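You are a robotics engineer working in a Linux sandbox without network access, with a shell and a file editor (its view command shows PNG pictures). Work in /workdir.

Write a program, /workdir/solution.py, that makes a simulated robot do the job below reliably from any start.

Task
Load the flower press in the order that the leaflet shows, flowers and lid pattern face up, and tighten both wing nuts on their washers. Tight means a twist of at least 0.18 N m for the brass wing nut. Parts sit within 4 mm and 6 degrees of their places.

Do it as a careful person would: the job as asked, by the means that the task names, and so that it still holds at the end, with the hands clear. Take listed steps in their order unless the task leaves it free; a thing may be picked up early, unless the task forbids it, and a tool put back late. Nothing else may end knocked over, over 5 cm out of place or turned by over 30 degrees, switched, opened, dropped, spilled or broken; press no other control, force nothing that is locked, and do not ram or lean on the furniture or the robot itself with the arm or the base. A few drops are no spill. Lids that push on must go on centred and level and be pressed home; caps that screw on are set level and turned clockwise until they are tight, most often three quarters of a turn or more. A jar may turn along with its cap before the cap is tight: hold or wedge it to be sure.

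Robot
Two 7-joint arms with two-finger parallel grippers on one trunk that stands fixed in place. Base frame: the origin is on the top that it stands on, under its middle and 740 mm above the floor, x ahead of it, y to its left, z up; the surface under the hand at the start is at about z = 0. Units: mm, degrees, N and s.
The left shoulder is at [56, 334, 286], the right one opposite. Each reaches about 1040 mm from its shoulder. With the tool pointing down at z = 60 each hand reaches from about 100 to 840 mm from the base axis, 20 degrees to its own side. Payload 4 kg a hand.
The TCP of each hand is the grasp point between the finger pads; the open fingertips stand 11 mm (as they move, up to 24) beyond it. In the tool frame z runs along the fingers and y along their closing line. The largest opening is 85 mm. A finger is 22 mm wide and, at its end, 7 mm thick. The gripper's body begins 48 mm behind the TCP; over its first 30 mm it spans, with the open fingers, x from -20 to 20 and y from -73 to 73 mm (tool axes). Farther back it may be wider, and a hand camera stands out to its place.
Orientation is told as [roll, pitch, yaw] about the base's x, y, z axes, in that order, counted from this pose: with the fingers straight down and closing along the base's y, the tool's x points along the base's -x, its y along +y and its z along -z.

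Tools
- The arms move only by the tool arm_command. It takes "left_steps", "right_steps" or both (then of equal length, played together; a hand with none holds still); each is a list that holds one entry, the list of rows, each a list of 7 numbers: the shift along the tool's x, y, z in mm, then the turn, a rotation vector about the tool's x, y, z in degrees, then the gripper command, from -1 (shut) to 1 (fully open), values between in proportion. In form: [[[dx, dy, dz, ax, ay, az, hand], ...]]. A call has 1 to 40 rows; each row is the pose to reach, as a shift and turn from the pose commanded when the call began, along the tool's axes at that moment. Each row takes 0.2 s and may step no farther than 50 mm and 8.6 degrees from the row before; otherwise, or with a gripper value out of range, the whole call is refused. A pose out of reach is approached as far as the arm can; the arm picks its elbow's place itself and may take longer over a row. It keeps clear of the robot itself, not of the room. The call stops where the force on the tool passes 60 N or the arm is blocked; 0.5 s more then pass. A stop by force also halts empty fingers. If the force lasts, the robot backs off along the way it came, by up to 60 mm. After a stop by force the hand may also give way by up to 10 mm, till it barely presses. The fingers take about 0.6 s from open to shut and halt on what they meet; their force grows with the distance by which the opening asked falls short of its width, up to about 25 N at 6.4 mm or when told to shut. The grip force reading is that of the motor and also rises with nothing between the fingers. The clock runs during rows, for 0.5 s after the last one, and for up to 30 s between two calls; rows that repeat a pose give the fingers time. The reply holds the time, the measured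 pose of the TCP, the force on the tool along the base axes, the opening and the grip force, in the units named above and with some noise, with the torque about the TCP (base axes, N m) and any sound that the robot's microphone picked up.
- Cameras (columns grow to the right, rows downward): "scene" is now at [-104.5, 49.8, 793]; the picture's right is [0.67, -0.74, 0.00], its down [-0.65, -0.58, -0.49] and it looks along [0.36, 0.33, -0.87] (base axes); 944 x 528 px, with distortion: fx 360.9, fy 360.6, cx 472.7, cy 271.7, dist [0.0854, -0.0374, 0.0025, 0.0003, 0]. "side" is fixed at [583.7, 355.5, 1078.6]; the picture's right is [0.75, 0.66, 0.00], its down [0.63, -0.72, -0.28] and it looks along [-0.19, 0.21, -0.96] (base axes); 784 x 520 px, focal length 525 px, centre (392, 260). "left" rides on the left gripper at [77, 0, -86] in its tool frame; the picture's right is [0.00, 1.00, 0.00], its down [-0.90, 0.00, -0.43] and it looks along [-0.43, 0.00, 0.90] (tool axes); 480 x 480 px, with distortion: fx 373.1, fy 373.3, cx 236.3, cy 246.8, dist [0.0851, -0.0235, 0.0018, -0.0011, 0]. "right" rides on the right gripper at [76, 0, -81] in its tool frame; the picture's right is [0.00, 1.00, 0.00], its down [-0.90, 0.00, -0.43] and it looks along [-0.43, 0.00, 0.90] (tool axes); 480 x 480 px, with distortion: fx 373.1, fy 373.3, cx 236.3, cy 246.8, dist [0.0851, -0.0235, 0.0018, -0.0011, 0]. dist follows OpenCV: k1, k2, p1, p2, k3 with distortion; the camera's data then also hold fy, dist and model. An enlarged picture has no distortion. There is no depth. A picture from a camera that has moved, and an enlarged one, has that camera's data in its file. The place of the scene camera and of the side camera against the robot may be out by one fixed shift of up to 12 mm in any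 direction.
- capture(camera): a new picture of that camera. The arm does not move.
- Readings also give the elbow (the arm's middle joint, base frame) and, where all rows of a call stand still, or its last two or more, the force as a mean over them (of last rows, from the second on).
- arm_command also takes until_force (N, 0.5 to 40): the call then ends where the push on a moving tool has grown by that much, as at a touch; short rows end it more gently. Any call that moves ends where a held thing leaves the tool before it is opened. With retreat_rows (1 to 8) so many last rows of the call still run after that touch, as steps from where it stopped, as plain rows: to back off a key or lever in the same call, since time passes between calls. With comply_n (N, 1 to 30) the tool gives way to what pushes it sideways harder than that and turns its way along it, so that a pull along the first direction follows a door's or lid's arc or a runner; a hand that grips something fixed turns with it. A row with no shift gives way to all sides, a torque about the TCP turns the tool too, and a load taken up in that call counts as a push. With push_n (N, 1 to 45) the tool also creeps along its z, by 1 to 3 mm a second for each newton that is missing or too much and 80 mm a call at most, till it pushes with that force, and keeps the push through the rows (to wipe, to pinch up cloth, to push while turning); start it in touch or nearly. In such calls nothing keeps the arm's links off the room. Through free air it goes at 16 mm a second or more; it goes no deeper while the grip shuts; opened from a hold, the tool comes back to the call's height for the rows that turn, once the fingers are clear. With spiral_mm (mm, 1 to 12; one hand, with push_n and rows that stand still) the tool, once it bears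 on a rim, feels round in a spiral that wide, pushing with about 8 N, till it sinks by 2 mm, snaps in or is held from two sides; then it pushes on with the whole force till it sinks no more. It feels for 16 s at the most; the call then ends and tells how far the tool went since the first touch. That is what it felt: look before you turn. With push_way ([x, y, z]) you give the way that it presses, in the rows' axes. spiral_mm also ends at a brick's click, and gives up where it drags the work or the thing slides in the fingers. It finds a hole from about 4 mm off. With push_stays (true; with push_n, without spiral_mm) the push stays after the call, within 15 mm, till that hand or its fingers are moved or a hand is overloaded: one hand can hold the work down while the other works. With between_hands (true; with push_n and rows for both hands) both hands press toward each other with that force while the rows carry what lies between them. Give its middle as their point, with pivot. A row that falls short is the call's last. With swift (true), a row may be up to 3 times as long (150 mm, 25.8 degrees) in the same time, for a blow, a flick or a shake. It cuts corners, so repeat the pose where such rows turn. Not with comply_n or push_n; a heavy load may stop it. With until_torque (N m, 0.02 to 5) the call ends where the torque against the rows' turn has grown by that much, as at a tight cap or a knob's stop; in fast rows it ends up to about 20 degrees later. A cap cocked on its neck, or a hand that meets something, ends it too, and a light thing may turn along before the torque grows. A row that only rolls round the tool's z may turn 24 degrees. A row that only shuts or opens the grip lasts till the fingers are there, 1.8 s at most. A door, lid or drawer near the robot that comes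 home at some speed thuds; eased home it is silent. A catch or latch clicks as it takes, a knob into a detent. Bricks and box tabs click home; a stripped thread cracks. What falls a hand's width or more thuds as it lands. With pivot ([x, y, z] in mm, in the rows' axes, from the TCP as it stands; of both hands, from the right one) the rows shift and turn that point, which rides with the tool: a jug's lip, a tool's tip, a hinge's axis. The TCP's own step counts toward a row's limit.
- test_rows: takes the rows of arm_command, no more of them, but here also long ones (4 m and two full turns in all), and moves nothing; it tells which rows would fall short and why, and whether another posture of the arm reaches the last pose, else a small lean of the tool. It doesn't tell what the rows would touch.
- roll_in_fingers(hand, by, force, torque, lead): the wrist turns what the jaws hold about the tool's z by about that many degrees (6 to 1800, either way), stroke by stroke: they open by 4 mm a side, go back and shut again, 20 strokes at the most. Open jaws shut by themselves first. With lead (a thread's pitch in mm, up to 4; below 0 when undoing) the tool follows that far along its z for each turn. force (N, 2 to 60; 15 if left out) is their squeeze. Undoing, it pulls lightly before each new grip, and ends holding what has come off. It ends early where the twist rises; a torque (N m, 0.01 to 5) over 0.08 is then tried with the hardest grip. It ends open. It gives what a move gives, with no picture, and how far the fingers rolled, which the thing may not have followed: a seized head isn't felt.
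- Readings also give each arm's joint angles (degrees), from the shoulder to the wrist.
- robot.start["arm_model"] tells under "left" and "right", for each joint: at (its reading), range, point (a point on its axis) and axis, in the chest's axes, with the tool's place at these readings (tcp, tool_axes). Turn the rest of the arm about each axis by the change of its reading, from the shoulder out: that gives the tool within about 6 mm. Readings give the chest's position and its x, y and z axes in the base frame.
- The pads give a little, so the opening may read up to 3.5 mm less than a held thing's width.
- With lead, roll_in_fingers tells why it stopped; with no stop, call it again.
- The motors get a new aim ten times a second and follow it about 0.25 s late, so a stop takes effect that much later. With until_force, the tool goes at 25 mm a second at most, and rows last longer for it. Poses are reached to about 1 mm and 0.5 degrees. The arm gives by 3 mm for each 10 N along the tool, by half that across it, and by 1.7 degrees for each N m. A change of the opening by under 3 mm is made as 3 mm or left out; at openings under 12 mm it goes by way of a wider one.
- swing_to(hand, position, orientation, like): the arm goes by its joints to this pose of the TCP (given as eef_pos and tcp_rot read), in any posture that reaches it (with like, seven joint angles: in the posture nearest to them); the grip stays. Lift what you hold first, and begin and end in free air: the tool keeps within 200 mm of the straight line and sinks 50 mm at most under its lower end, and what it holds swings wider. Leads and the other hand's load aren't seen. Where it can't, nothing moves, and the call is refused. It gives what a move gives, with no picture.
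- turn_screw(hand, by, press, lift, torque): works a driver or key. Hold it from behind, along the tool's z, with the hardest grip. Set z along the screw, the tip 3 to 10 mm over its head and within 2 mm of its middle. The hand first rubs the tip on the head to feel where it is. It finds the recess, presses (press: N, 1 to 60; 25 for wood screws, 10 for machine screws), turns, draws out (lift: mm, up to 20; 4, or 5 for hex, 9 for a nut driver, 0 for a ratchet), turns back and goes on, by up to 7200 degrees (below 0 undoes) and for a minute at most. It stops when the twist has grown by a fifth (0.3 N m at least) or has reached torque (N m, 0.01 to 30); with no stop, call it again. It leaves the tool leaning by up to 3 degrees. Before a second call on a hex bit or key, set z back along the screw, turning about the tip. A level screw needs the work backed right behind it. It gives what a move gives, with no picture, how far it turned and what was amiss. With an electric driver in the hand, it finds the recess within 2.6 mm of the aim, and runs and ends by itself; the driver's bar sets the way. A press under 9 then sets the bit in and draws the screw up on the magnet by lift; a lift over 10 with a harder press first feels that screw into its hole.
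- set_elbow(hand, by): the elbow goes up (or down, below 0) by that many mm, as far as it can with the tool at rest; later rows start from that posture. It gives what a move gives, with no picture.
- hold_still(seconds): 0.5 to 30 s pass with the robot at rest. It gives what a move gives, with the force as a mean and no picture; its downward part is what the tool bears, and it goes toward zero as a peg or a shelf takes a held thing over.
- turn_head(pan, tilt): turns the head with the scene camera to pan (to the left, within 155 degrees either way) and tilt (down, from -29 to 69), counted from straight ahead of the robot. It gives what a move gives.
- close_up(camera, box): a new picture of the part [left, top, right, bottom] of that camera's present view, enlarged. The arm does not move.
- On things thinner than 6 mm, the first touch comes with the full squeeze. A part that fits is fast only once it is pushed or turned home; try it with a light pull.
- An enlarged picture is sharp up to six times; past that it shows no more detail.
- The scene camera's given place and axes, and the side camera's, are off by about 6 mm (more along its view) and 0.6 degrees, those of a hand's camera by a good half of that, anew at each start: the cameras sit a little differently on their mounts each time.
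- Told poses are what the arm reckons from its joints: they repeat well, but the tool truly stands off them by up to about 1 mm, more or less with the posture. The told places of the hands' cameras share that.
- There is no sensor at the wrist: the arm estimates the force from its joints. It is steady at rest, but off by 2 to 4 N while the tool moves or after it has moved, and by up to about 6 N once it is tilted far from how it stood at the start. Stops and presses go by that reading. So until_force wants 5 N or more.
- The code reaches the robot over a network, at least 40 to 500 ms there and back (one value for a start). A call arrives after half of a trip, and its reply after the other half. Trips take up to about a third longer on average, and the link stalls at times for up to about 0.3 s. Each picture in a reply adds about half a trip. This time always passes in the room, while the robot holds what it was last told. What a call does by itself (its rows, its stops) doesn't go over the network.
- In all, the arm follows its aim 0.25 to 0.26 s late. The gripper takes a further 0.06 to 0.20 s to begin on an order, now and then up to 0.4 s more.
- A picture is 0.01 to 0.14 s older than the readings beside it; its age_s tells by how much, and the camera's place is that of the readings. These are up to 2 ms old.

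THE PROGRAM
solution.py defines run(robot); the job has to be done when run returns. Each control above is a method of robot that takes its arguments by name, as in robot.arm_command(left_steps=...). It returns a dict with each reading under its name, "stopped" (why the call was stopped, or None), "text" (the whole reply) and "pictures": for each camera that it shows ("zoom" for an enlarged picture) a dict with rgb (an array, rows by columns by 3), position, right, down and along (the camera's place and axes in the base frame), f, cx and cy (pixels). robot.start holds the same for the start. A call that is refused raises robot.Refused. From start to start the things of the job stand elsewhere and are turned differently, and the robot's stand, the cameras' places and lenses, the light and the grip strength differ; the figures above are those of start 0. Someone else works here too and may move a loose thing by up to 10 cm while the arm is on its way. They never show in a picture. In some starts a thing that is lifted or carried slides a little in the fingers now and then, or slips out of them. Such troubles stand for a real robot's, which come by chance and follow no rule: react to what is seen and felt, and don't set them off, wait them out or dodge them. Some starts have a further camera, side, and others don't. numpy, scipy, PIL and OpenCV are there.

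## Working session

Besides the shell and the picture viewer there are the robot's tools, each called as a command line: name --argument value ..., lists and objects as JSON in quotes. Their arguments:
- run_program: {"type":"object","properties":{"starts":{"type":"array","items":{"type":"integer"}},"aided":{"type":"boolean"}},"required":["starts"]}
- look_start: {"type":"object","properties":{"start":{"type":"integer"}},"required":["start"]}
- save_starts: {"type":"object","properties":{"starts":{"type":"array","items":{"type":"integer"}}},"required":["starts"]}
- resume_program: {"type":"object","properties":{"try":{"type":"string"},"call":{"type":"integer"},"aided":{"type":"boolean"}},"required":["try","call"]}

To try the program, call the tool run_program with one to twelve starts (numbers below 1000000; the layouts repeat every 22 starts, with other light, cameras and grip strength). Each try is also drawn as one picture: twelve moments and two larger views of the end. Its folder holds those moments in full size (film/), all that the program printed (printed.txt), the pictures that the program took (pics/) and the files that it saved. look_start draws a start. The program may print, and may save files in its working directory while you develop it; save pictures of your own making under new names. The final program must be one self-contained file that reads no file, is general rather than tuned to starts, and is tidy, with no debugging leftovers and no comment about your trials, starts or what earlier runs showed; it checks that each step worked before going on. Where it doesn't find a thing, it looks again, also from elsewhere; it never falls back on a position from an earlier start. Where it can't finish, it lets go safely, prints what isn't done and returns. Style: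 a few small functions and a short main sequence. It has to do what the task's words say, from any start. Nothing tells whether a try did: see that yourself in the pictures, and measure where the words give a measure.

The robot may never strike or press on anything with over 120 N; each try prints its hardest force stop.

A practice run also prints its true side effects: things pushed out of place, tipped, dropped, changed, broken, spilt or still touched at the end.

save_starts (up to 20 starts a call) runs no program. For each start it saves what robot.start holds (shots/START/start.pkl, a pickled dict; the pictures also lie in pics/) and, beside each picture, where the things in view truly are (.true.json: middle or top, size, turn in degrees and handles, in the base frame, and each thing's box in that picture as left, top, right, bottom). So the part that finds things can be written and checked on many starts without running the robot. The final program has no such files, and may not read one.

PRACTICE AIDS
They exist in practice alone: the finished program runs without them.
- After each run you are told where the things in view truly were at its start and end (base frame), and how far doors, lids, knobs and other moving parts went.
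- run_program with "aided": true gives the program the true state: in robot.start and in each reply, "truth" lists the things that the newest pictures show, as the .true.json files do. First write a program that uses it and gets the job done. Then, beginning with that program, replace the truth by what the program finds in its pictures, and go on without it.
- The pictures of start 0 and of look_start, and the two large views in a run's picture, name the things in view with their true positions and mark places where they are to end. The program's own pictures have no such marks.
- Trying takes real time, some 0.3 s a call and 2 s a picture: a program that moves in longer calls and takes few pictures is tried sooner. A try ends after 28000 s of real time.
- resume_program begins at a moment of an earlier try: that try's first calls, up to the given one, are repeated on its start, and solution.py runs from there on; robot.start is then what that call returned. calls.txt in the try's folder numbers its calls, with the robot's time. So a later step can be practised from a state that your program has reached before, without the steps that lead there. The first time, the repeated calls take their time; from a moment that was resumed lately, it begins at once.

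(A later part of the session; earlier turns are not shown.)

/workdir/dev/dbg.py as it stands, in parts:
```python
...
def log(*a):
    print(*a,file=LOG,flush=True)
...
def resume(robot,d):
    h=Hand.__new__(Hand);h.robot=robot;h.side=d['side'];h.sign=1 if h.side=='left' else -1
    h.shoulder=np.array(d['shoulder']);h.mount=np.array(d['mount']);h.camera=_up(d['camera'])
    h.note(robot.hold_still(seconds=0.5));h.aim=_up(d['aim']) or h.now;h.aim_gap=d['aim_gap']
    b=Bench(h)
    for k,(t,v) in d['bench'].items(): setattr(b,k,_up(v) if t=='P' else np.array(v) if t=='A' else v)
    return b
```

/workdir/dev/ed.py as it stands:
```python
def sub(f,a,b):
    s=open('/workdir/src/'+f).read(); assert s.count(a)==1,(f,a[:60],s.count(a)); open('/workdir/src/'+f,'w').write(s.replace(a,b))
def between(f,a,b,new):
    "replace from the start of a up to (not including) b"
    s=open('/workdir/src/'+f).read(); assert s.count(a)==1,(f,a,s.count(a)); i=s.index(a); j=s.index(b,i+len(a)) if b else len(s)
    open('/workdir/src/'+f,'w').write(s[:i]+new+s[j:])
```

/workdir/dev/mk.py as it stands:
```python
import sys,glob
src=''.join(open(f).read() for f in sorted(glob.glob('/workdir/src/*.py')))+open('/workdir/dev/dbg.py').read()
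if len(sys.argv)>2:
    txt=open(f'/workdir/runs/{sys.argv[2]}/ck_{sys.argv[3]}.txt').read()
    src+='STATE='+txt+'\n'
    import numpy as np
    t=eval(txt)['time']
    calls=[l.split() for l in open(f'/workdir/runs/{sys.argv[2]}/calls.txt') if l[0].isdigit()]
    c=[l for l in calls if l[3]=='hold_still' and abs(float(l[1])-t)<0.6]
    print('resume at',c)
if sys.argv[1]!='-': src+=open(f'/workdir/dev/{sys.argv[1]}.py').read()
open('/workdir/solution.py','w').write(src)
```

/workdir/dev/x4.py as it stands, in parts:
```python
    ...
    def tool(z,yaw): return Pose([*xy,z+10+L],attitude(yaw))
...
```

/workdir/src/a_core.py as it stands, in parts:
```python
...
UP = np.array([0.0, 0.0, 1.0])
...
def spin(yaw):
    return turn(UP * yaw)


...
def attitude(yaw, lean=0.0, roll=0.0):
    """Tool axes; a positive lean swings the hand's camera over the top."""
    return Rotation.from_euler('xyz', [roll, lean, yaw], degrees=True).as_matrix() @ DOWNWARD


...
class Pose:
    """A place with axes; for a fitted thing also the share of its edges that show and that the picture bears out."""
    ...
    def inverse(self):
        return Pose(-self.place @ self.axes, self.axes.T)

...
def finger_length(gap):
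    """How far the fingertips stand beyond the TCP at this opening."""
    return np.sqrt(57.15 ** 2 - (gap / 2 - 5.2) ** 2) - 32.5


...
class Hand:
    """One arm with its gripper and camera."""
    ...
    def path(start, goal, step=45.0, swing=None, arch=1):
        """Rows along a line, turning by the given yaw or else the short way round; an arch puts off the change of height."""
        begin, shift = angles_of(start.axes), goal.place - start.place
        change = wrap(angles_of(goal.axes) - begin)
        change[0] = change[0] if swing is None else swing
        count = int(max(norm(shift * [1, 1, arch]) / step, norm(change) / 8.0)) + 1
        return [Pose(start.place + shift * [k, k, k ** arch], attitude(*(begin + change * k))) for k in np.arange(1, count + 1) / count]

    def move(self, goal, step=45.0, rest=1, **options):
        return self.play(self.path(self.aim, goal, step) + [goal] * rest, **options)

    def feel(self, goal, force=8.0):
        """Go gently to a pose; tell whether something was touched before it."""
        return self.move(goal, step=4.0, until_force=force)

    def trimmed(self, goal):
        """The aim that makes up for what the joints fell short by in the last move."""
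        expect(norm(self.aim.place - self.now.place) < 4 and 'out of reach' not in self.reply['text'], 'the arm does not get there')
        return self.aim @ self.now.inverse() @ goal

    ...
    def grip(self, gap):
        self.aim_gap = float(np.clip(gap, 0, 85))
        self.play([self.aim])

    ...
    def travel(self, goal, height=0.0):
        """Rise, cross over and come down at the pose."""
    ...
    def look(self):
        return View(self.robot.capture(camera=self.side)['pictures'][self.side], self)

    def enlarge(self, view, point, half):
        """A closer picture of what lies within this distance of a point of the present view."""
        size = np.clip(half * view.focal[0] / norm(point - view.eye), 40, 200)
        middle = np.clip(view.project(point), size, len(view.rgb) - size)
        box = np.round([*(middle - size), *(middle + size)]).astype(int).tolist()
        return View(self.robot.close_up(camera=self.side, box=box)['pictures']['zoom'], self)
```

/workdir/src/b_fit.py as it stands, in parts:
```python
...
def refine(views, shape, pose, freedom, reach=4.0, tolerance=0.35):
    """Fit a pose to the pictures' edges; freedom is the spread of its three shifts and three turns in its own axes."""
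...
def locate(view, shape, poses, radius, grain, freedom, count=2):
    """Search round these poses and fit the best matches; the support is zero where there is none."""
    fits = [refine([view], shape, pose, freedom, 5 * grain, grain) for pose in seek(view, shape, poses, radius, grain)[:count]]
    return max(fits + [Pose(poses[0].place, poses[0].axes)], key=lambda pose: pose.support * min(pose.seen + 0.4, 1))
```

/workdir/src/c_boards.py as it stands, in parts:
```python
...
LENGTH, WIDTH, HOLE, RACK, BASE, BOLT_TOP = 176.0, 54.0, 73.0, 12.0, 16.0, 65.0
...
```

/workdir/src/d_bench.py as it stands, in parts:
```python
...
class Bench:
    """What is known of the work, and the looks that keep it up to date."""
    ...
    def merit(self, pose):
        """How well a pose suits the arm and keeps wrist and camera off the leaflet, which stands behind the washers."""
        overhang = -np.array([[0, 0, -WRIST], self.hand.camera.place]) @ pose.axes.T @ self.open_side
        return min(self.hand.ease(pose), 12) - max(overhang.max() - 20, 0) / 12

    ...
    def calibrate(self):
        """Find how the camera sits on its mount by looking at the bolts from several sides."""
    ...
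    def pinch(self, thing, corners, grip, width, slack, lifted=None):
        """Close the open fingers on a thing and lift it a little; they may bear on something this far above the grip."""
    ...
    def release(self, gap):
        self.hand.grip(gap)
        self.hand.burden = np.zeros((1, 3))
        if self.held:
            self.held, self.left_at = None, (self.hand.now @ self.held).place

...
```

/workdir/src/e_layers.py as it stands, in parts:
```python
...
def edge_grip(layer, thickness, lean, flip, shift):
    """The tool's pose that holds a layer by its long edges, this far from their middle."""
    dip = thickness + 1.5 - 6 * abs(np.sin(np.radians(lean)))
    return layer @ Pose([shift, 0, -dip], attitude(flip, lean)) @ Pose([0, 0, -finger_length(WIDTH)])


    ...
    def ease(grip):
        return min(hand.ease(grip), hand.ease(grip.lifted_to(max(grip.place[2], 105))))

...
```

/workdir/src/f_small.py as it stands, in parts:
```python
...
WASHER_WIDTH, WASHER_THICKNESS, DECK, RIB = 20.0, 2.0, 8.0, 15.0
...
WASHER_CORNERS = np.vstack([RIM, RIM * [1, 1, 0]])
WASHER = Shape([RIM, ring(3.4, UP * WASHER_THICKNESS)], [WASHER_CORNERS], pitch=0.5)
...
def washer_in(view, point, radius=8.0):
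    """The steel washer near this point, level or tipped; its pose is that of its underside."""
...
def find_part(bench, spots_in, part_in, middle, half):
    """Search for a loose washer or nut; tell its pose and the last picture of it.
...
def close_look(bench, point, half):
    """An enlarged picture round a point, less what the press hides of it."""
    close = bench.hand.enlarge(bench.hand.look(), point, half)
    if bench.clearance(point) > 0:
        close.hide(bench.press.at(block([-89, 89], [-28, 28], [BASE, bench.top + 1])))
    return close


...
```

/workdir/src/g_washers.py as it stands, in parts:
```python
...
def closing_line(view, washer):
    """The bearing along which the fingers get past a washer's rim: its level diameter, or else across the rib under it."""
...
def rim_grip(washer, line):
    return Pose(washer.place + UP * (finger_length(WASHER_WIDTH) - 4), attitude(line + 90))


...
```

```bash
cd /workdir && grep -h -A4 "^washer" runs/032_start{1,2,3}/log.txt | grep -E "washer|grip" | cut -c1-170 | head -12; for r in 028 029 030 031; do echo == $r; ls -d runs/${r}_*; cat runs/${r}_*/log.txt | grep -v -E "^\s*(board|washer|part|top|bolts|again)" | cut -c1-130 | tr '\n' ';' | cut -c1-1800; echo; done
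```

```text
washer [455.54 409.31  14.92] ypr[0. 0. 0.] s0.95/1.00
453s at grip [455.3 409.4  35. ] [-83.6   0.2  -0.3] err [-0.04 -0.08 -0.13] gap 32.4 F [-0.1 -1.4  1.2] T [ 0.14  0.07 -0.23] q [-10  37   2 114  -2  29 -83]  
455s gripped [455.3 409.4  35.1] [-83.6   0.2  -0.3] err [-0.04 -0.08 -0.03] gap 19.9 F [-0.2 -1.4  1.5] T [ 0.15  0.07 -0.22] q [-10  37   2 114  -2  29 -83]  
washer [406.14 403.88  14.99] ypr[0. 0. 0.] s0.96/1.00
506s at grip [405.6 402.6  35.1] [-83.9  -0.1  -0.1] err [-0.61 -0.5  -0.47] gap 31.9 F [1.8 0.2 2.7] T [ 0.09  0.4  -0.15] q [ -9  34   5 124  -7  23 -77]  
508s gripped [405.7 402.7  35.4] [-83.9  -0.1  -0.1] err [-0.51 -0.4  -0.17] gap 19.9 F [1.7 0.1 3. ] T [ 0.09  0.38 -0.17] q [ -9  34   5 124  -7  23 -77]  
washer [401.69 388.4   15.36] ypr[0. 0. 0.] s0.94/1.00
549s at grip [401.2 388.1  35.8] [-90.8   0.1   0.3] err [ 0.53  0.44 -0.12] gap 31.9 F [ 0.3 -2.3 -1.6] T [ 0.45  0.03 -0.09] q [ -8  33   3 126  -4  21 -75]  
550s gripped [401.6 388.2  36.2] [-90.8  -0.2   0. ] err [0.93 0.54 0.28] gap 19.9 F [-0.7 -2.4 -0.8] T [ 0.41 -0.2  -0.16] q [ -8  33   3 125  -4  22 -75]  
washer [451.63 387.87  15.29] ypr[0. 0. 0.] s0.93/1.00
611s at grip [452.1 388.   35.7] [-90.9  -0.1  -0.1] err [ 0.71  0.03 -0.08] gap 31.5 F [-0.9 -0.7  0.9] T [ 0.17 -0.03  0.21] q [-15  37  -9 115  12  28 -91]  
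612s gripped [452.3 388.   35.9] [-90.9  -0.1  -0.1] err [0.91 0.03 0.12] gap 19.9 F [-0.7 -0.6  1.4] T [0.18 0.   0.22] q [-15  37  -9 115  12  28 -91]  
== 028
runs/028_start6
deck [416.27 373.81   8.  ] ypr[1.52 0.   0.  ] s0.99/0.74;390s at grip [391.9 372.   35.3] [91.6 -0.2 -0.2] err [-0.49  0.75 -0.58] gap 32.0 F [-0.4  0.1  0.5] T [ 0.08 -0.06  0.09] q [ -9;391s gripped [392.  371.9  35.5] [91.6 -0.2 -0.2] err [-0.39  0.65 -0.38] gap 20.2 F [-0.3  0.   0.8] T [ 0.1  -0.07  0.09] q [ -9;w 0 [489.66 489.5    0.43] ypr[0. 0. 0.] s0.95/1.00;405s at [490.  489.3  24.6] [91.5 -0.2  0. ] err [-0.15  0.19 -0.1 ] gap 31.7 F [-1.2 -0.2  0.8] T [ 0.16 -0.13 -0.01] q [-22  43 ;406s shut [490.6 489.5  26.1] [91.5 -0.3  0. ] err [0.45 0.39 1.4 ] gap 0.0 F [-1.6  0.5  3. ] T [ 0.03 -0.12 -0.03] q [-22  42  -;408s up [490.2 489.1  41.9] [91.5 -0.3 -0.1] err [0. 0. 0.] gap 0.0 F [-0.8  0.3 -0.4] T [ 0.08 -0.09 -0.08] q [-22  41  -3 103   ;w -2 [489.97 489.55   0.33] ypr[0. 0. 0.] s0.96/1.00;417s at [490.3 489.9  23.5] [91.5 -0.2  0. ] err [0.17 0.71 1.2 ] gap 32.0 F [0.1 0.8 3.8] T [-0.01 -0.02 -0.02] q [-23  43  -3 10;422s shut [490.2 489.7  26. ] [91.5 -0.1 -0.1] err [0.07 0.51 3.7 ] gap 0.0 F [-2.1 -0.2 10.1] T [-0.04  0.11 -0.18] q [-23  42  -;424s up [490.2 489.3  40. ] [91.5  0.   0. ] err [0. 0. 0.] gap 0.0 F [-0.2  0.3  0.3] T [ 0.11  0.09 -0.01] q [-23  41  -4 103   ;w -4 [491.19 489.34   0.34] ypr[0. 0. 0.] s0.95/1.00;433s at [491.  489.6  23.6] [91.5 -0.3 -0.1] err [0.22 0.62 3.01] gap 32.4 F [-2.6  0.3  8.1] T [-0.03  0.01 -0.03] q [-23  43  -4;434s shut [491.5 489.8  26.3] [91.4 -0.2 -0.2] err [0. 0. 0.] gap 0.0 F [-0.1  1.   1.1] T [-0.04  0.08  0.01] q [-23  43  -4 104 ;435s up [492.4 489.4  42.1] [91.5 -0.3 -0.2] err [0. 0. 0.] gap 0.0 F [-0.1  0.5  0.2] T [ 0.01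  0.04 -0.17] q [-24  41  -5 103   ;w -7 [491.47 489.39   0.27] ypr[0. 0. 0.] s0.96/1.00;444s at [491.2 489.   23.3] [91.5 -0.1 -0. ] err [ 0.   -0.13  6.1 ] gap 32.4 F [-3.  -1.

== 029
runs/029_start6
deck [416.21 373.72   8.  ] ypr[1.53 0.   0.  ] s0.99/0.74;390s at grip [391.3 371.9  35.9] [91.2 -0.1  0.1] err [-0.61  0.05 -0.31] gap 32.0 F [-0.4 -0.1  1.1] T [ 0.11 -0.09  0.08] q [-10;391s gripped [391.4 371.9  36.1] [91.2 -0.1  0. ] err [-0.51  0.05 -0.11] gap 20.2 F [-0.4  0.   1.5] T [ 0.11 -0.09  0.07] q [-10;w -1 (22, 19) 0;405s at [490.2 489.5  23.4] [91.7 -0.1  0. ] err [ 0.22  0.02 -0.2 ] gap 31.7 F [-0.7 -0.3  0.8] T [ 0.09 -0.06 -0.04] q [-22  43 ;406s shut22 [490.2 489.5  24.2] [91.7 -0.1  0. ] err [0.22 0.02 0.6 ] gap 21.6 F [-1.  -0.3  2.2] T [ 0.09  0.04 -0.08] q [-22  43;412s shut19 [490.5 489.7  26.1] [91.7 -0.1 -0.1] err [0.52 0.22 2.5 ] gap 16.9 F [-2.  -0.9  6.5] T [ 0.1   0.03 -0.09] q [-22  42;414s up [490.  489.2  43.5] [91.7  0.   0. ] err [ 0.02 -0.28 -0.1 ] gap 19.4 F [-0.6 -0.1 -0.7] T [ 0.06  0.06 -0.03] q [-22  40 ;w -2 (22, 19) 0;423s at [490.5 490.   23.6] [91.2  0.  -0.1] err [-0.14 -0.06  1.2 ] gap 31.7 F [-1.9 -0.4  4.4] T [ 0.14 -0.13 -0.03] q [-22  43 ;424s shut22 [490.8 490.   24.3] [91.8  0.  -0.1] err [ 0.16 -0.06  1.9 ] gap 20.2 F [-2.2 -0.8  5.7] T [ 0.14 -0.11  0.01] q [-22 ;425s shut19 [490.5 490.   24.7] [91.8 -0.1 -0.2] err [-0.14 -0.06  2.3 ] gap 19.1 F [-1.7 -0.7  6.5] T [ 0.13  0.   -0.12] q [-22 ;427s up [491.1 490.   42.3] [91.8  0.  -0.1] err [ 0.46 -0.06 -0.1 ] gap 18.7 F [-0.8 -0.3  0.2] T [ 0.17 -0.05  0.05] q [-22  41 ;w -2 (24, 21, 18) 0;436s at [491.2 489.2  23.8] [91.3  0.   0.1] err [ 0.13 -0.03  0.8 ] gap 32.0 F [-0.5  0.7  4.1] T [-0.01 -0.04 -0.08] q [-22  43 ;437s shut24 [491.4 489.2  24.3] [91.3  0.   0.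 ] err [ 0.33 -0.03  1.3 ] gap 24.1 F [-0.4  0.7  5. ] T [-0.03 -0.01 -0.07] q [-22 ;438s shut21 [491.1 489.1  24.6] [91.3  0.   0. ] err [ 0.03 -0.13  1.6 ] gap 18.7 F [-1.   0.5  6.2] T [ 0.01  0.02 -

== 030
runs/030_start6
deck [416.21 373.71   8.  ] ypr[1.53 0.   0.  ] s0.99/0.74;390s at grip [391.6 371.8  35.8] [91.6 -0.2 -0.1] err [-0.65  0.22 -0.48] gap 32.0 F [-0.4  0.2  1.1] T [ 0.04 -0.1   0.09] q [ -9;391s gripped [391.7 371.8  36.1] [91.6 -0.2 -0.1] err [-0.55  0.22 -0.18] gap 20.2 F [-0.3  0.2  1.4] T [ 0.06 -0.09  0.08] q [ -9;w -2 r3 0 0 0.87;at z23.5 g31.7 G0.1 F2.1;;rolled z26.0 g0.0 G29.6 F-0.1;

== 031
runs/031_start6
deck [416.28 373.74   8.  ] ypr[1.5 0.  0. ] s0.99/0.74;390s at grip [392.2 372.1  36.4] [91.2 -0.3 -0.1] err [-0.11  0.54  0.04] gap 32.0 F [-0.6  0.1  1.5] T [ 0.07 -0.12  0.08] q [ -9;391s gripped [392.4 372.   36.6] [91.2 -0.3 -0.1] err [0.09 0.44 0.24] gap 20.2 F [-0.5  0.1  1.6] T [ 0.08 -0.11  0.07] q [ -9  3;w -2 (22, 19, 16) 45 0 1.0;at z24.5 g31.7 G0.1 F0.9;shut22 z25.0 g21.6 G0.0 F1.7;shut19 z24.9 g20.2 G0.1 F1.9;shut16 z24.9 g16.6 G1.4 F1.5;up z43.2 g15.8 G0.1 F-3.0;on table 1.0;w -2 (22, 19, 16) 58 0 0.92;at z21.7 g32.0 G0.1 F2.2;shut22 z22.0 g22.0 G0.1 F2.3;shut19 z22.0 g16.9 G5.2 F2.2;shut16 z22.3 g15.8 G1.6 F1.6;up z40.1 g15.8 G1.5 F-3.4;on table 0.0;w -2 (22, 19, 16) 58 1 0.93;at z21.8 g32.0 G0.1 F-0.2;shut22 z22.1 g21.6 G0.1 F0.5;shut19 z22.0 g17.3 G1.4 F1.7;shut16 z22.3 g16.6 G0.8 F-1.8;up z42.5 g16.6 G0.5 F-3.8;on table 0.35;w -4 (15,) 58 0.5 0.93;at z21.5 g32.8 G1.5 F5.6;shut15 z22.1 g13.0 G0.0 F5.8;up z38.0 g15.5 G0.0 F-3.2;on table 0.34;w -2 r4 45 0 0.93;at z24.3 g31.7 G0.1 F1.0;;rolled z24.7 g0.0 G29.8 F-2.3;up z45.1 g0.0 G29.7 F-3.4;on table 0.0;w -4 (22, 19, 16) 20 -1.5 0.13;
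```

```bash
cd /workdir && for f in runs/0*_start*/log.txt; do grep -n -E "left the tool|slipped" $f | grep -v injected | while IFS= read l; do n=${l%%:*}; g=$(head -$n $f | grep -E "gripped|^layer|^washer|^nut" | tail -2 | cut -c1-60 | tr '\n' '|'); gap=$(head -$n $f | grep gripped | tail -1 | grep -o "gap [0-9.]*"); echo "${f:5:12} $g $gap :: $(echo "$l" | cut -c1-120)"; done; done | sed 's/  */ /g' | cut -c1-260
```

```text
026_start0/l washer [408.43 411.47 15.6 ] ypr[0. 0. 0.] s0.96/1.00|382s gripped [409.7 411. 41.1] [-99.7 -0.4 0.1] err [ 1| gap 0.0 :: 176:TROUBLE the fingers closed on nothing 382.5 stopped in row 3 (left hand): the held thing left the tool; the commande
026_start0/l washer [409.21 411.37 15.5 ] ypr[0. 0. 0.] s0.98/1.00|401s gripped [409.4 411.4 38.9] [-99.8 0.1 0.1] err [ 0| gap 19.9 :: 185:TROUBLE the arm met something on its way 403.8 stopped in row 2 (left hand): the held thing left the tool; the comma
027_start3/l nut [418.66 464.86 62.65] ypr[-169.34 1.53 116.97] s1.0|516s gripped [414.4 487.9 77.6] [99.9 49.9 -0.2] err [ 0.03| gap 0.0 :: 218:TROUBLE the fingers closed on nothing 516.8 stopped in row 2 (left hand): the held thing left the tool; the command
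027_start5/l layer viola [195.52 663.16 15.79] ypr[ 1.91 -0.36 -0. ] s0|222s gripped [197.6 663. 32.3] [-178. -6. -0.1] err | gap 54.0 :: 118:TROUBLE the arm met something on its way 230.4 stopped in row 10 (left hand): the held thing left the tool; the comm
028_start6/l washer? 0.87 [391.68 372.23 14.26] ypr[0. 0. 0.] s0.95/1.00|391s gripped [392. 371.9 35.5] [91.6 -0.2 -0.2] err [-0.39| gap 20.2 :: 11:408s up [490.2 489.1 41.9] [91.5 -0.3 -0.1] err [0. 0. 0.] gap 0.0 F [-0.8 0.3 -0.4] T [ 0.08 -0.09 -0.08] q [-2
028_start6/l washer? 0.87 [391.68 372.23 14.26] ypr[0. 0. 0.] s0.95/1.00|391s gripped [392. 371.9 35.5] [91.6 -0.2 -0.2] err [-0.39| gap 20.2 :: 15:424s up [490.2 489.3 40. ] [91.5 0. 0. ] err [0. 0. 0.] gap 0.0 F [-0.2 0.3 0.3] T [ 0.11 0.09 -0.01] q [-23 
028_start6/l washer? 0.87 [391.68 372.23 14.26] ypr[0. 0. 0.] s0.95/1.00|391s gripped [392. 371.9 35.5] [91.6 -0.2 -0.2] err [-0.39| gap 20.2 :: 19:435s up [492.4 489.4 42.1] [91.5 -0.3 -0.2] err [0. 0. 0.] gap 0.0 F [-0.1 0.5 0.2] T [ 0.01 0.04 -0.17] q [-24 
028_start6/l washer? 0.87 [391.68 372.23 14.26] ypr[0. 0. 0.] s0.95/1.00|391s gripped [392. 371.9 35.5] [91.6 -0.2 -0.2] err [-0.39| gap 20.2 :: 23:448s up [490.9 488.6 43.8] [91.4 -0.1 -0.1] err [0. 0. 0.] gap 0.0 F [1. 0.5 0.1] T [ 0.02 0.14 -0.08] q [-24 41
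028_start6/l washer? 0.87 [391.68 372.23 14.26] ypr[0. 0. 0.] s0.95/1.00|391s gripped [392. 371.9 35.5] [91.6 -0.2 -0.2] err [-0.39| gap 20.2 :: 27:460s up [489.9 489.3 39.3] [91.3 -0.4 -0.3] err [0. 0. 0.] gap 0.0 F [-0.8 -0.5 0.3] T [ 0.24 -0.09 -0.04] q [-2
028_start6/l washer? 0.87 [391.68 372.23 14.26] ypr[0. 0. 0.] s0.95/1.00|391s gripped [392. 371.9 35.5] [91.6 -0.2 -0.2] err [-0.39| gap 20.2 :: 31:472s up [493. 489.4 36.9] [91.4 -0.1 -0.2] err [0. 0. 0.] gap 0.0 F [-0.6 0.4 -0.8] T [ 0.14 -0.08 -0.06] q [-26
028_start6/l washer? 0.87 [391.68 372.23 14.26] ypr[0. 0. 0.] s0.95/1.00|391s gripped [392. 371.9 35.5] [91.6 -0.2 -0.2] err [-0.39| gap 20.2 :: 35:483s up [493.3 489.8 40.3] [91.3 -0.4 0.3] err [0. 0. 0.] gap 0.0 F [0. 0.8 0.3] T [ 0.04 0.05 -0.03] q [-26 42 
028_start6/l washer? 0.87 [391.68 372.23 14.26] ypr[0. 0. 0.] s0.95/1.00|391s gripped [392. 371.9 35.5] [91.6 -0.2 -0.2] err [-0.39| gap 20.2 :: 38:494s shut [495.2 489.7 26. ] [91.5 -0.3 -0.3] err [0. 0. 0.] gap 0.0 F [0. 0.2 2.2] T [ 0.04 0.07 -0.16] q [-26 
028_start6/l washer? 0.87 [391.68 372.23 14.26] ypr[0. 0. 0.] s0.95/1.00|391s gripped [392. 371.9 35.5] [91.6 -0.2 -0.2] err [-0.39| gap 20.2 :: 39:496s up [495.1 489.1 38.6] [91.5 -0.3 -0.4] err [0. 0. 0.] gap 0.0 F [0.1 0.3 0. ] T [ 0.04 0.05 -0.01] q [-27 4
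028_start6/l washer? 0.87 [391.68 372.23 14.26] ypr[0. 0. 0.] s0.95/1.00|391s gripped [392. 371.9 35.5] [91.6 -0.2 -0.2] err [-0.39| gap 20.2 :: 43:507s up [496.3 489.6 39.7] [91.4 -0.1 -0.2] err [0. 0. 0.] gap 0.0 F [-1.1 0.8 0.5] T [-0.1 -0.09 0. ] q [-27 
028_start6/l washer? 0.87 [391.68 372.23 14.26] ypr[0. 0. 0.] s0.95/1.00|391s gripped [392. 371.9 35.5] [91.6 -0.2 -0.2] err [-0.39| gap 20.2 :: 47:518s up [497.2 489.3 40. ] [91.4 -0.4 0.2] err [0. 0. 0.] gap 0.0 F [-0.3 0.2 0.9] T [ 0.14 -0.03 -0.02] q [-27 
029_start6/l washer? 0.92 [391.87 372.39 14.63] ypr[0. 0. 0.] s0.97/1.00|391s gripped [391.4 371.9 36.1] [91.2 -0.1 0. ] err [-0.51| gap 20.2 :: 52:520s up [494.9 470. 39.3] [91.3 -0.1 -0.2] err [0. 0. 0.] gap 0.0 F [-0.5 0.8 1.5] T [ 0.07 0. -0.15] q [-19 
029_start6/l washer? 0.92 [391.87 372.39 14.63] ypr[0. 0. 0.] s0.97/1.00|391s gripped [391.4 371.9 36.1] [91.2 -0.1 0. ] err [-0.51| gap 20.2 :: 56:532s shut18.5 [497.3 462.4 25.8] [91.2 10.2 -0.2] err [0. 0. 0.] gap 19.1 F [-1.4 -1.3 1.2] T [ 0.32 -0.06 0.02]
032_start12/ layer card [636.81 493.73 16.46] ypr[-0.3 -0.17 0.09] s0.|55s gripped [636.7 493.6 31.4] [179.6 -0.1 -0.3] err [0.1| gap 53.9 :: 28:TROUBLE the arm was stopped or lost its load on the way 64.2 stopped in row 14 (left hand): the held thing left the
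032_start12/ layer card [217.66 582.59 16.48] ypr[-0.17 0.13 -0.08] s0.|621s gripped [221.7 582. 31.5] [-0.2 12.1 0.3] err [-0.11| gap 53.9 :: 185:TROUBLE the arm was stopped or lost its load on the way 644.8 stopped in row 6 (left hand): the held thing left t
032_start9/l layer card [ 453.83 -343.07 16.48] ypr[89.44 0.07 -0.02] |152s gripped [ 454.1 -343.8 31.5] [-90.2 0.1 0.2] err | gap 54.1 :: 61:TROUBLE the arm was stopped or lost its load on the way 158.2 stopped in row 20 (right hand): the held thing left the
033_start12/ layer fern [395.06 603.66 30.99] ypr[155.44 -0.24 0.1 ] |232s gripped [395. 604.1 48.1] [-24.5 -0.1 0. ] err [-0| gap 53.9 :: 94:TROUBLE the part has slipped out of the fingers 236.0 stopped in row 8 (left hand): the held thing left the tool; the
033_start12/ layer card [466.3 614.41 27.79] ypr[ 7.89 15.2 0.05] s0.|337s gripped [470.4 614.2 41.4] [-172.1 -14.8 -0.1] err | gap 53.9 :: 122:TROUBLE the part has slipped out of the fingers 341.3 stopped in row 7 (left hand): the held thing left the tool; th
033_start13/ layer daisy [389.22 632.69 16.62] ypr[ 43.54 -0.18 -30.31]|184s gripped [383.9 640.8 36.6] [-136.7 0.6 30.3] err | gap 0.0 :: 68:TROUBLE the part has slipped out of the fingers 185.2 stopped in row 4 (left hand): the held thing left the tool; the
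033_start9/l layer card [ 564.47 -544.75 19.12] ypr[144.67 9.79 1.0|77s gripped [ 563.1 -543.3 35.2] [144.9 9.7 1.2] err [| gap 54.1 :: 34:TROUBLE the part has slipped out of the fingers 84.8 stopped in row 9 (right hand): the held thing left the tool; the
034_start12/ layer card [636.52 493.65 16.29] ypr[-0.17 -0.23 0.01] s0.|54s gripped [636.7 493.9 30.9] [179.8 0. 0.1] err [-0.| gap 53.9 :: 26:TROUBLE the part has slipped out of the fingers 55.7 stopped in row 4 (left hand): the held thing left the tool; the 
034_start13/ layer fern [640.19 581.82 15.99] ypr[ 5.79 -0.28 -0.29] s0.|217s gripped [643. 580.9 39. ] [-174.1 0.4 0.2] err | gap 0.0 :: 87:TROUBLE the part has slipped out of the fingers 218.7 stopped in row 4 (left hand): the held thing left the tool; the
034_start13/ layer lid [507.24 521.51 16.48] ypr[148.09 2.83 -2.05] s|480s gripped [509.2 523.1 40.1] [-32.2 -3.1 2.4] err [2.| gap 0.0 :: 180:TROUBLE the part has slipped out of the fingers 481.3 stopped in row 4 (left hand): the held thing left the tool; th
034_start19/ layer fern [635.73 573.61 16.38] ypr[177.19 0.55 -0.59] |207s gripped [639.1 572.4 38.8] [177.2 0.4 -0.1] err [ 2| gap 0.0 :: 87:TROUBLE the part has slipped out of the fingers 208.1 stopped in row 3 (left hand): the held thing left the tool; the
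034_start9/l layer card [ 583.66 -485.69 15.98] ypr[ 8.97 -6.01 -6.49] |76s gripped [ 582.2 -484.2 31.6] [-170.8 6. 6.8] er| gap 54.1 :: 34:TROUBLE the part has slipped out of the fingers 85.8 stopped in row 13 (right hand): the held thing left the tool; th
034_start9/l layer card [ 552.49 -543.1 18.89] ypr[ 53.16 -2.08 -21.4|270s gripped [ 550.3 -536.5 33.6] [-131. -9. 21.6] e| gap 53.0 :: 74:TROUBLE the part has slipped out of the fingers 281.1 stopped in row 12 (right hand): the held thing left the tool; t
034_start9/l layer fern [ 579.08 -562.45 31.01] ypr[91.19 -0.21 0.13] |591s gripped [ 579.7 -562.5 48.2] [-88.5 0.1 0.2] err | gap 54.1 :: 168:TROUBLE the part has slipped out of the fingers 594.5 stopped in row 4 (right hand): the held thing left the tool; t
```

```bash
cd /workdir && ls runs/031_start6/pics | tail -30 | tr '\n' ' '; python - <<'E'
import sys,glob; sys.path.insert(0,'dev')
import cv2,numpy as np
fs=sorted(glob.glob('runs/031_start6/pics/*zoom.png'))[-9:]
ims=[cv2.resize(cv2.imread(f),(480,480)) for f in fs]
cv2.imwrite('view/a.png',np.vstack([np.hstack(ims[i:i+3]) for i in (0,3,6)]))
print(fs)
E
```

```text
350_zoom.json 350_zoom.png 355_left.json 355_left.png 356_zoom.json 356_zoom.png 363_left.json 363_left.png 364_zoom.json 364_zoom.png 370_left.json 370_left.png 371_zoom.json 371_zoom.png 376_left.json 376_left.png 377_zoom.json 377_zoom.png 382_left.json 382_left.png 383_zoom.json 383_zoom.png 390_left.json 390_left.png 391_zoom.json 391_zoom.png 396_left.json 396_left.png 397_zoom.json 397_zoom.png ['runs/031_start6/pics/341_zoom.png', 'runs/031_start6/pics/350_zoom.png', 'runs/031_start6/pics/356_zoom.png', 'runs/031_start6/pics/364_zoom.png', 'runs/031_start6/pics/371_zoom.png', 'runs/031_start6/pics/377_zoom.png', 'runs/031_start6/pics/383_zoom.png',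 'runs/031_start6/pics/391_zoom.png', 'runs/031_start6/pics/397_zoom.png']
```

View /workdir/view/a.png

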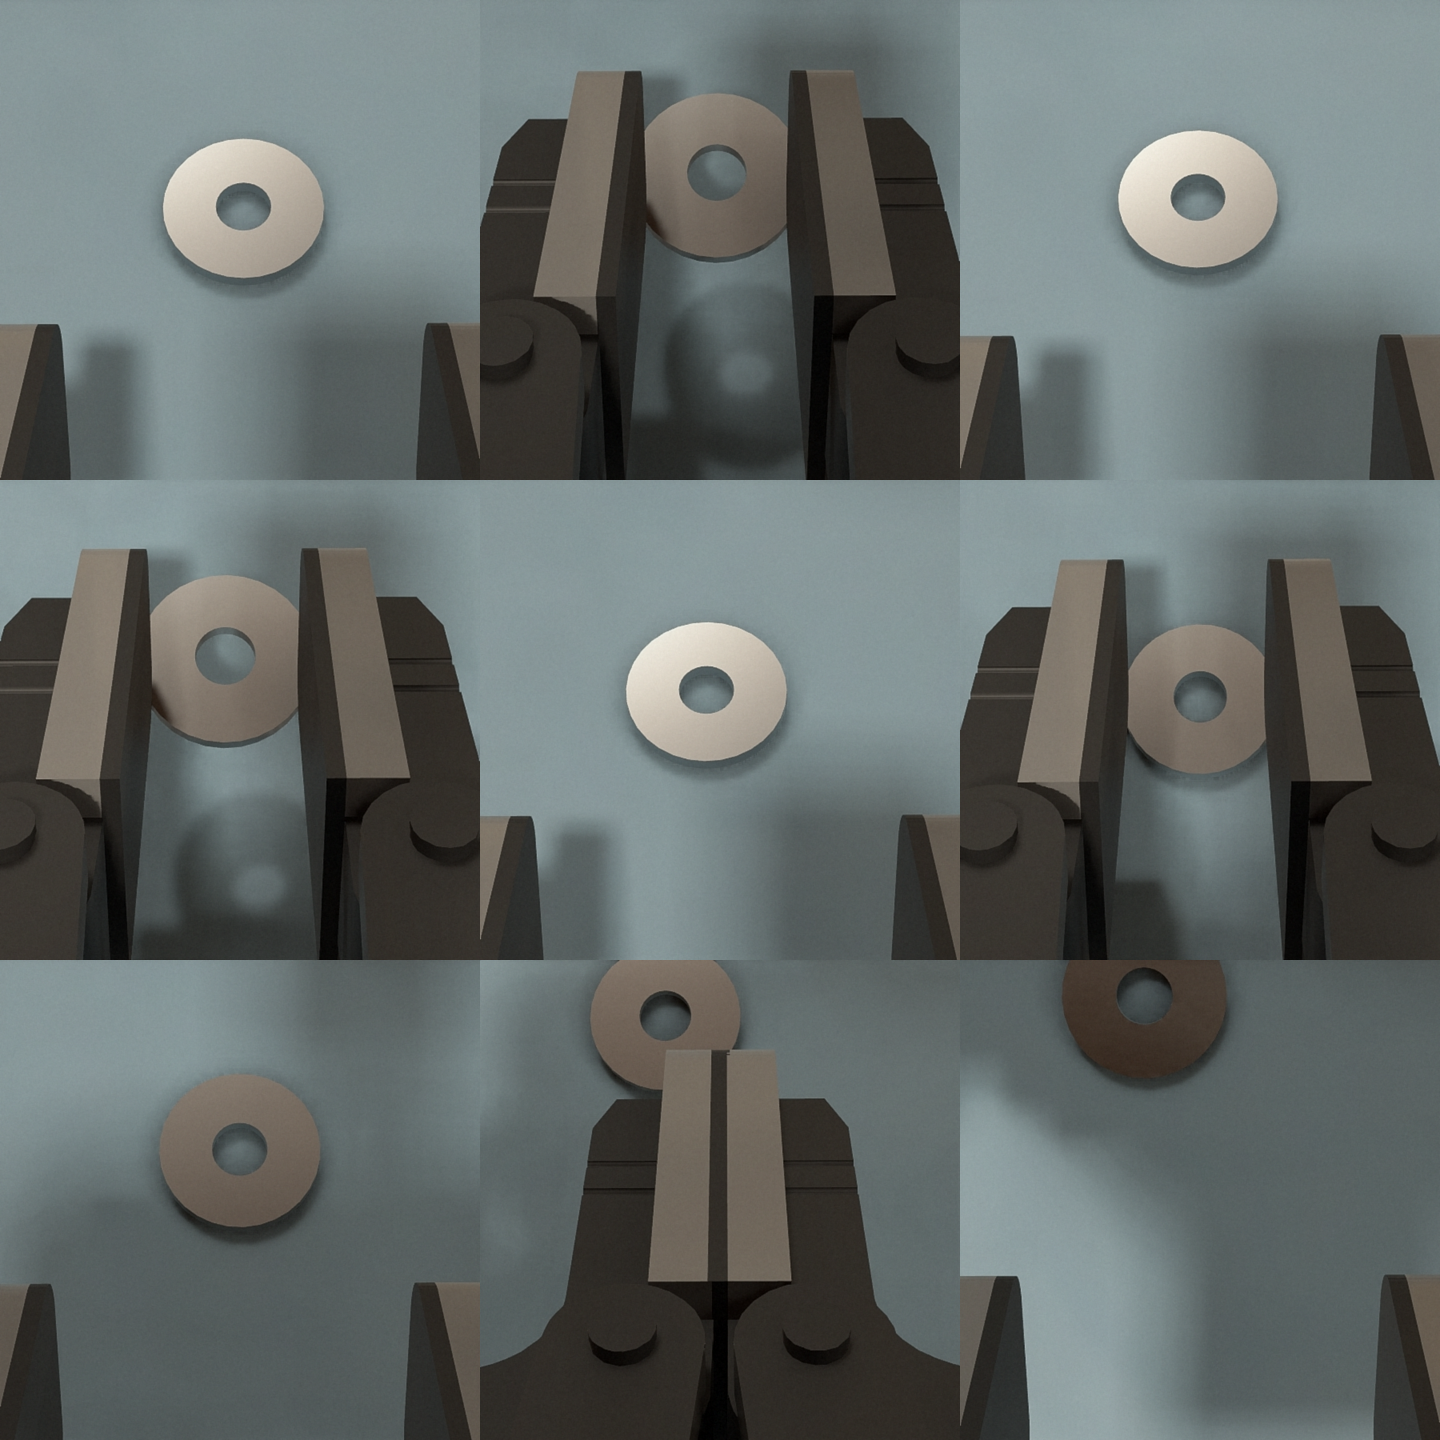

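```bash
cd /workdir
cp -r src old/src_ctx6a
python - <<'E'
exec(open('dev/ed.py').read())
sub('e_layers.py',"dip = thickness + 1.5 - 6 * abs(np.sin(np.radians(lean)))","dip = max(thickness + 1.5, 6.3) - 6 * abs(np.sin(np.radians(lean)))")
s=open('dev/dbg.py').read().replace("h.shoulder=np.array(d['shoulder']);","h.shoulder=np.array(d['shoulder']);h.burden=np.zeros((1,3));")
open('dev/dbg.py','w').write(s)
E
cat > dev/x7.py <<'E'
import zlib
def run(robot):
    rng=np.random.default_rng(zlib.crc32(robot.start['pictures']['scene']['rgb'].tobytes()))
    side = 'left' if robot.start['pictures']['scene']['along'][1] > 0 else 'right'
    bench=Bench(Hand(robot,side));hand=bench.hand
    bench.calibrate()
    hand.grip(32)
    washer, view = find_part(bench, washer_spots, washer_in, UP, 22)
    way = (bench.press.place - washer.place) * [1, 1, 0]; way/=norm(way); bench.open_side=way
    line = max(closing_line(view, washer) + np.array([0, 180]), key=lambda line: bench.merit(rim_grip(washer, line)))
    hand.travel(rim_grip(washer, line) @ Pose([0, 0, -50]))
    washer = washer_in(close_look(bench, washer.place, 22), washer.place, 10)
    bench.pinch(washer, WASHER_CORNERS, rim_grip(washer, line), WASHER_WIDTH, 3.5)
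    home=bench.press.place*[1,1,0]
    hand.travel(Pose(home+UP*(BASE+26.5),hand.aim.axes));bench.release(32)
    spot=home+UP*BASE
    yaw=max((bench.press.yaw+90,bench.press.yaw-90),key=lambda y:bench.merit(Pose(spot+UP*20,attitude(y,62))))
    log('yaw',yaw,hand.ease(Pose(spot+UP*20,attitude(yaw,62))))
    for trial in range(14):
        lean=rng.choice([52,58,64,70]);dx=rng.choice([-2,0,2]);seq=[(22,19,16),(22,19,16),(23,20,17,14),(24,21,18,15)][rng.integers(4)]
        axes=attitude(yaw,lean)
        at=lambda p,z:Pose(p+UP*z+spin(yaw)@[dx,0,0],axes)@Pose([11,0,-finger_length(20)])
        hand.travel(at(spot,0)@Pose([0,0,-50]))
        w=locate(hand.enlarge(hand.look(),spot,34),WASHER,[Pose(spot)],24,0.4,(2,2,0,0,0,0));spot=w.place
        if w.support<0.6: log('lost');break
        hand.move(at(spot,9));hand.feel(hand.trimmed(at(spot,-5)),6)
        z=hand.now.at([-11,0,finger_length(32)])[2]-BASE;F=hand.force[2]
        gs=[]
        for g in seq: hand.grip(g);gs.append((hand.gap,hand.reply[side+'_gripper_force']))
        held=hand.now.inverse()@w;res=[]
        try:
            hand.move(hand.aim+UP*20,step=7)
            for k in range(2):
                v=hand.enlarge(hand.look(),(hand.now@held).place,26)
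                p=refine([v],WASHER,v.tool@held,(3,3,3,12,12,0),3,0.3);p=refine([v],WASHER,p,(2,2,2,8,8,0),1,0.2)
                d=p.place-(v.tool@held).place
                res.append(f'{p.support:.2f} d{d.round(1)} t{p.tilt:.0f} g{hand.gap}')
                if p.support<0.7: break
                if k==0:
                    a=hand.aim;hand.move(a+UP*60+spin(yaw)@[10,0,0],rest=0);hand.move(a,rest=2)
        except Trouble as t: res.append('SLIP')
        log('T',lean,dx,seq[-1],f'z{z:.1f} F{F}',gs,res)
        try:
            hand.move(at(home+UP*BASE if len(res)==2 and p.support>0.7 else spot,2.5),step=6)
            if len(res)==2 and p.support>0.7: spot=home+UP*BASE
        except Trouble: pass
        hand.grip(32)
    hand.move(hand.aim+UP*100)
E
python dev/mk.py x7
```

```text
(no output)
```

run_program --starts '[2,6,10]'

```text
start 2: the program crashed; ended at 183 s after 138 calls; force stops 0; side effects: press base is still touched; picture: runs/035_start2/film.png
truly, at the start (base frame, mm): flower press base middle [419.0, 581.0, 33.0], turned -179.0 degrees; corrugated card layer middle [651.0, 648.0, 14.0], turned -177.0 degrees; blue daisy blotter middle [169.0, 498.0, 14.0], turned 179.0 degrees; corrugated card layer middle [170.0, 581.0, 14.0], turned 179.0 degrees; cream fern blotter middle [655.0, 565.0, 14.0], turned -177.0 degrees; corrugated card layer middle [660.0, 482.0, 14.0], turned -177.0 degrees; pink viola blotter middle [172.0, 664.0, 14.0], turned 179.0 degrees; corrugated card layer middle [168.0, 415.0, 14.0], turned 179.0 degrees; wooden press lid middle [664.0, 399.0, 17.0], turned -177.0 degrees; steel washer middle [452.0, 388.0, 16.0], turned 179.0 degrees; steel washer middle [402.0, 388.0, 16.0],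 turned 179.0 degrees; brass wing nut middle [443.0, 655.0, 6.0], turned 61.0 degrees; brass wing nut middle [377.0, 474.0, 6.0], turned -173.0 degrees; flower press leaflet middle [523.0, 221.0, 133.0], turned -176.0 degrees; white tray middle [580.0, -35.0, 12.0], turned 0.0 degrees; pink mailer left front ear middle [-117.0, 654.0, 2.0], turned to -0.0 degrees (shut 90.0, open 0.0)
truly, at the end (base frame, mm): flower press base middle [420.0, 581.0, 32.0], turned -179.0 degrees; corrugated card layer middle [651.0, 648.0, 14.0], turned -177.0 degrees; blue daisy blotter middle [169.0, 498.0, 14.0], turned 179.0 degrees; corrugated card layer middle [170.0, 581.0, 14.0], turned 179.0 degrees; cream fern blotter middle [655.0, 565.0, 14.0], turned -177.0 degrees; corrugated card layer middle [660.0, 482.0, 14.0], turned -177.0 degrees; pink viola blotter middle [172.0, 664.0, 14.0], turned 179.0 degrees; corrugated card layer middle [168.0, 415.0, 14.0], turned 179.0 degrees; wooden press lid middle [664.0, 399.0, 17.0], turned -177.0 degrees; steel washer middle [452.0, 388.0, 16.0], turned 179.0 degrees; steel washer middle [419.0, 566.0, 16.0], turned 163.0 degrees; brass wing nut middle [443.0, 655.0, 6.0], turned 61.0 degrees; brass wing nut middle [377.0, 474.0, 6.0], turned -173.0 degrees; hardware block middle [427.0, 388.0, 8.0], turned 179.0 degrees; ribbed drying rack middle [657.0, 523.0, 6.0], turned -177.0 degrees; ribbed drying rack middle [170.0, 540.0, 6.0], turned 179.0 degrees
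truly, parts that move: pink mailer left front ear turns from 90 (shut) to 0 (open) degrees: -0 at the start, -0 to -0 on the way, -0 at the end
Traceback (most recent call last):
  File "solution.py", line 1485, in run
    for g in seq: hand.grip(g);gs.append((hand.gap,hand.reply[side+'_gripper_force']))
                  ~~~~~~~~~^^^
  File "solution.py", line 244, in grip
    self.play([self.aim])
    ~~~~~~~~~^^^^^^^^^^^^
  File "solution.py", line 211, in play
    expect('left the tool' not in self.reply['stopped'], 'the part has slipped out of the fingers')
    ~~~~~~^^^^^^^^^^^^^^^^^^^^^^^^^^^^^^^^^^^^^^^^^^^^^^^^^^^^^^^^^^^^^^^^^^^^^^^^^^^^^^^^^^^^^^^^^
  File "solution.py", line 22, in expect
    raise Trouble(complaint)
<run_path>.Trouble: the part has slipped out of the fingers

start 6: the program ran to its end; ended at 365 s after 295 calls; force stops 0; side effects: none; picture: runs/035_start6/film.png
truly, at the start (base frame, mm): flower press base middle [407.0, 576.0, 33.0], turned 26.0 degrees; corrugated card layer middle [655.0, 653.0, 14.0], turned 178.0 degrees; blue daisy blotter middle [197.0, 476.0, 14.0], turned -176.0 degrees; corrugated card layer middle [191.0, 559.0, 14.0], turned -176.0 degrees; cream fern blotter middle [652.0, 571.0, 14.0], turned 178.0 degrees; corrugated card layer middle [649.0, 488.0, 14.0], turned 178.0 degrees; pink viola blotter middle [185.0, 642.0, 14.0], turned -176.0 degrees; corrugated card layer middle [203.0, 393.0, 14.0], turned -176.0 degrees; wooden press lid middle [646.0, 405.0, 17.0], turned 178.0 degrees; steel washer middle [442.0, 373.0, 16.0], turned -178.0 degrees; steel washer middle [392.0, 372.0, 16.0], turned -178.0 degrees; brass wing nut middle [346.0, 681.0, 6.0], turned 143.0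 degrees; brass wing nut middle [408.0, 471.0, 6.0], turned -153.0 degrees; flower press leaflet middle [355.0, 213.0, 133.0], turned -177.0 degrees; white tray middle [580.0, -35.0, 12.0], turned 0.0 degrees; pressing block middle [290.0, -200.0, 18.0], turned 20.0 degrees
truly, at the end (base frame, mm): flower press base middle [424.0, 580.0, 33.0], turned 26.0 degrees; corrugated card layer middle [655.0, 653.0, 14.0], turned 178.0 degrees; blue daisy blotter middle [197.0, 476.0, 14.0], turned -176.0 degrees; corrugated card layer middle [191.0, 559.0, 14.0], turned -176.0 degrees; cream fern blotter middle [652.0, 571.0, 14.0], turned 178.0 degrees; corrugated card layer middle [649.0, 488.0, 14.0], turned 178.0 degrees; pink viola blotter middle [185.0, 642.0, 14.0], turned -176.0 degrees; corrugated card layer middle [203.0, 393.0, 14.0], turned -176.0 degrees; wooden press lid middle [646.0, 405.0, 17.0], turned 178.0 degrees; steel washer middle [442.0, 373.0, 16.0], turned -178.0 degrees; steel washer middle [407.0, 575.0, 17.0], turned 157.0 degrees; brass wing nut middle [346.0, 681.0, 6.0], turned 143.0 degrees; brass wing nut middle [408.0, 471.0, 6.0], turned -153.0 degrees; ribbed drying rack middle [194.0, 518.0, 6.0], turned -176.0 degrees; hardware block middle [417.0, 372.0, 8.0], turned -178.0 degrees; ribbed drying rack middle [651.0, 529.0, 6.0], turned 178.0 degrees

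start 10: the program crashed; ended at 134 s after 80 calls; force stops 0; side effects: press washer is still touched; picture: runs/035_start10/film.png
truly, at the start (base frame, mm): flower press base middle [415.0, 494.0, 33.0], turned 169.0 degrees; corrugated card layer middle [631.0, 671.0, 14.0], turned -176.0 degrees; blue daisy blotter middle [187.0, 509.0, 14.0], turned -174.0 degrees; corrugated card layer middle [178.0, 591.0, 14.0], turned -174.0 degrees; cream fern blotter middle [637.0, 588.0, 14.0], turned -176.0 degrees; corrugated card layer middle [643.0, 505.0, 14.0], turned -176.0 degrees; pink viola blotter middle [169.0, 674.0, 14.0], turned -174.0 degrees; corrugated card layer middle [196.0, 426.0, 14.0], turned -174.0 degrees; wooden press lid middle [649.0, 422.0, 17.0], turned -176.0 degrees; steel washer middle [430.0, 399.0, 16.0], turned -176.0 degrees; steel washer middle [380.0, 395.0, 16.0], turned -176.0 degrees; brass wing nut middle [423.0, 641.0, 6.0], turned 143.0 degrees; brass wing nut middle [399.0, 569.0, 6.0], turned 12.0 degrees; flower press leaflet middle [424.0, 227.0, 133.0], turned -175.0 degrees; hardware block middle [405.0, 397.0, 8.0], turned -176.0 degrees; ribbed drying rack middle [640.0, 547.0, 6.0], turned -176.0 degrees
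truly, at the end (base frame, mm): flower press base middle [416.0, 494.0, 33.0], turned 169.0 degrees; corrugated card layer middle [631.0, 671.0, 14.0], turned -176.0 degrees; blue daisy blotter middle [187.0, 509.0, 14.0], turned -174.0 degrees; corrugated card layer middle [178.0, 591.0, 14.0], turned -174.0 degrees; cream fern blotter middle [637.0, 588.0, 14.0], turned -176.0 degrees; corrugated card layer middle [643.0, 505.0, 14.0], turned -176.0 degrees; pink viola blotter middle [169.0, 674.0, 14.0], turned -174.0 degrees; corrugated card layer middle [196.0, 426.0, 14.0], turned -174.0 degrees; wooden press lid middle [649.0, 422.0, 17.0], turned -176.0 degrees; steel washer middle [416.0, 495.0, 17.0], turned -176.0 degrees; steel washer middle [380.0, 395.0, 16.0], turned -176.0 degrees; brass wing nut middle [423.0, 641.0, 6.0], turned 143.0 degrees; brass wing nut middle [399.0, 569.0, 6.0], turned 12.0 degrees; hardware block middle [405.0, 397.0, 8.0], turned -176.0 degrees; ribbed drying rack middle [640.0, 547.0, 6.0], turned -176.0 degrees; flower press leaflet middle [424.0, 227.0, 133.0], turned -175.0 degrees
Traceback (most recent call last):
  File "solution.py", line 1485, in run
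    for g in seq: hand.grip(g);gs.append((hand.gap,hand.reply[side+'_gripper_force']))
                  ~~~~~~~~~^^^
  File "solution.py", line 244, in grip
    self.play([self.aim])
    ~~~~~~~~~^^^^^^^^^^^^
  File "solution.py", line 211, in play
    expect('left the tool' not in self.reply['stopped'], 'the part has slipped out of the fingers')
    ~~~~~~^^^^^^^^^^^^^^^^^^^^^^^^^^^^^^^^^^^^^^^^^^^^^^^^^^^^^^^^^^^^^^^^^^^^^^^^^^^^^^^^^^^^^^^^^
  File "solution.py", line 22, in expect
    raise Trouble(complaint)
<run_path>.Trouble: the part has slipped out of the fingers
```

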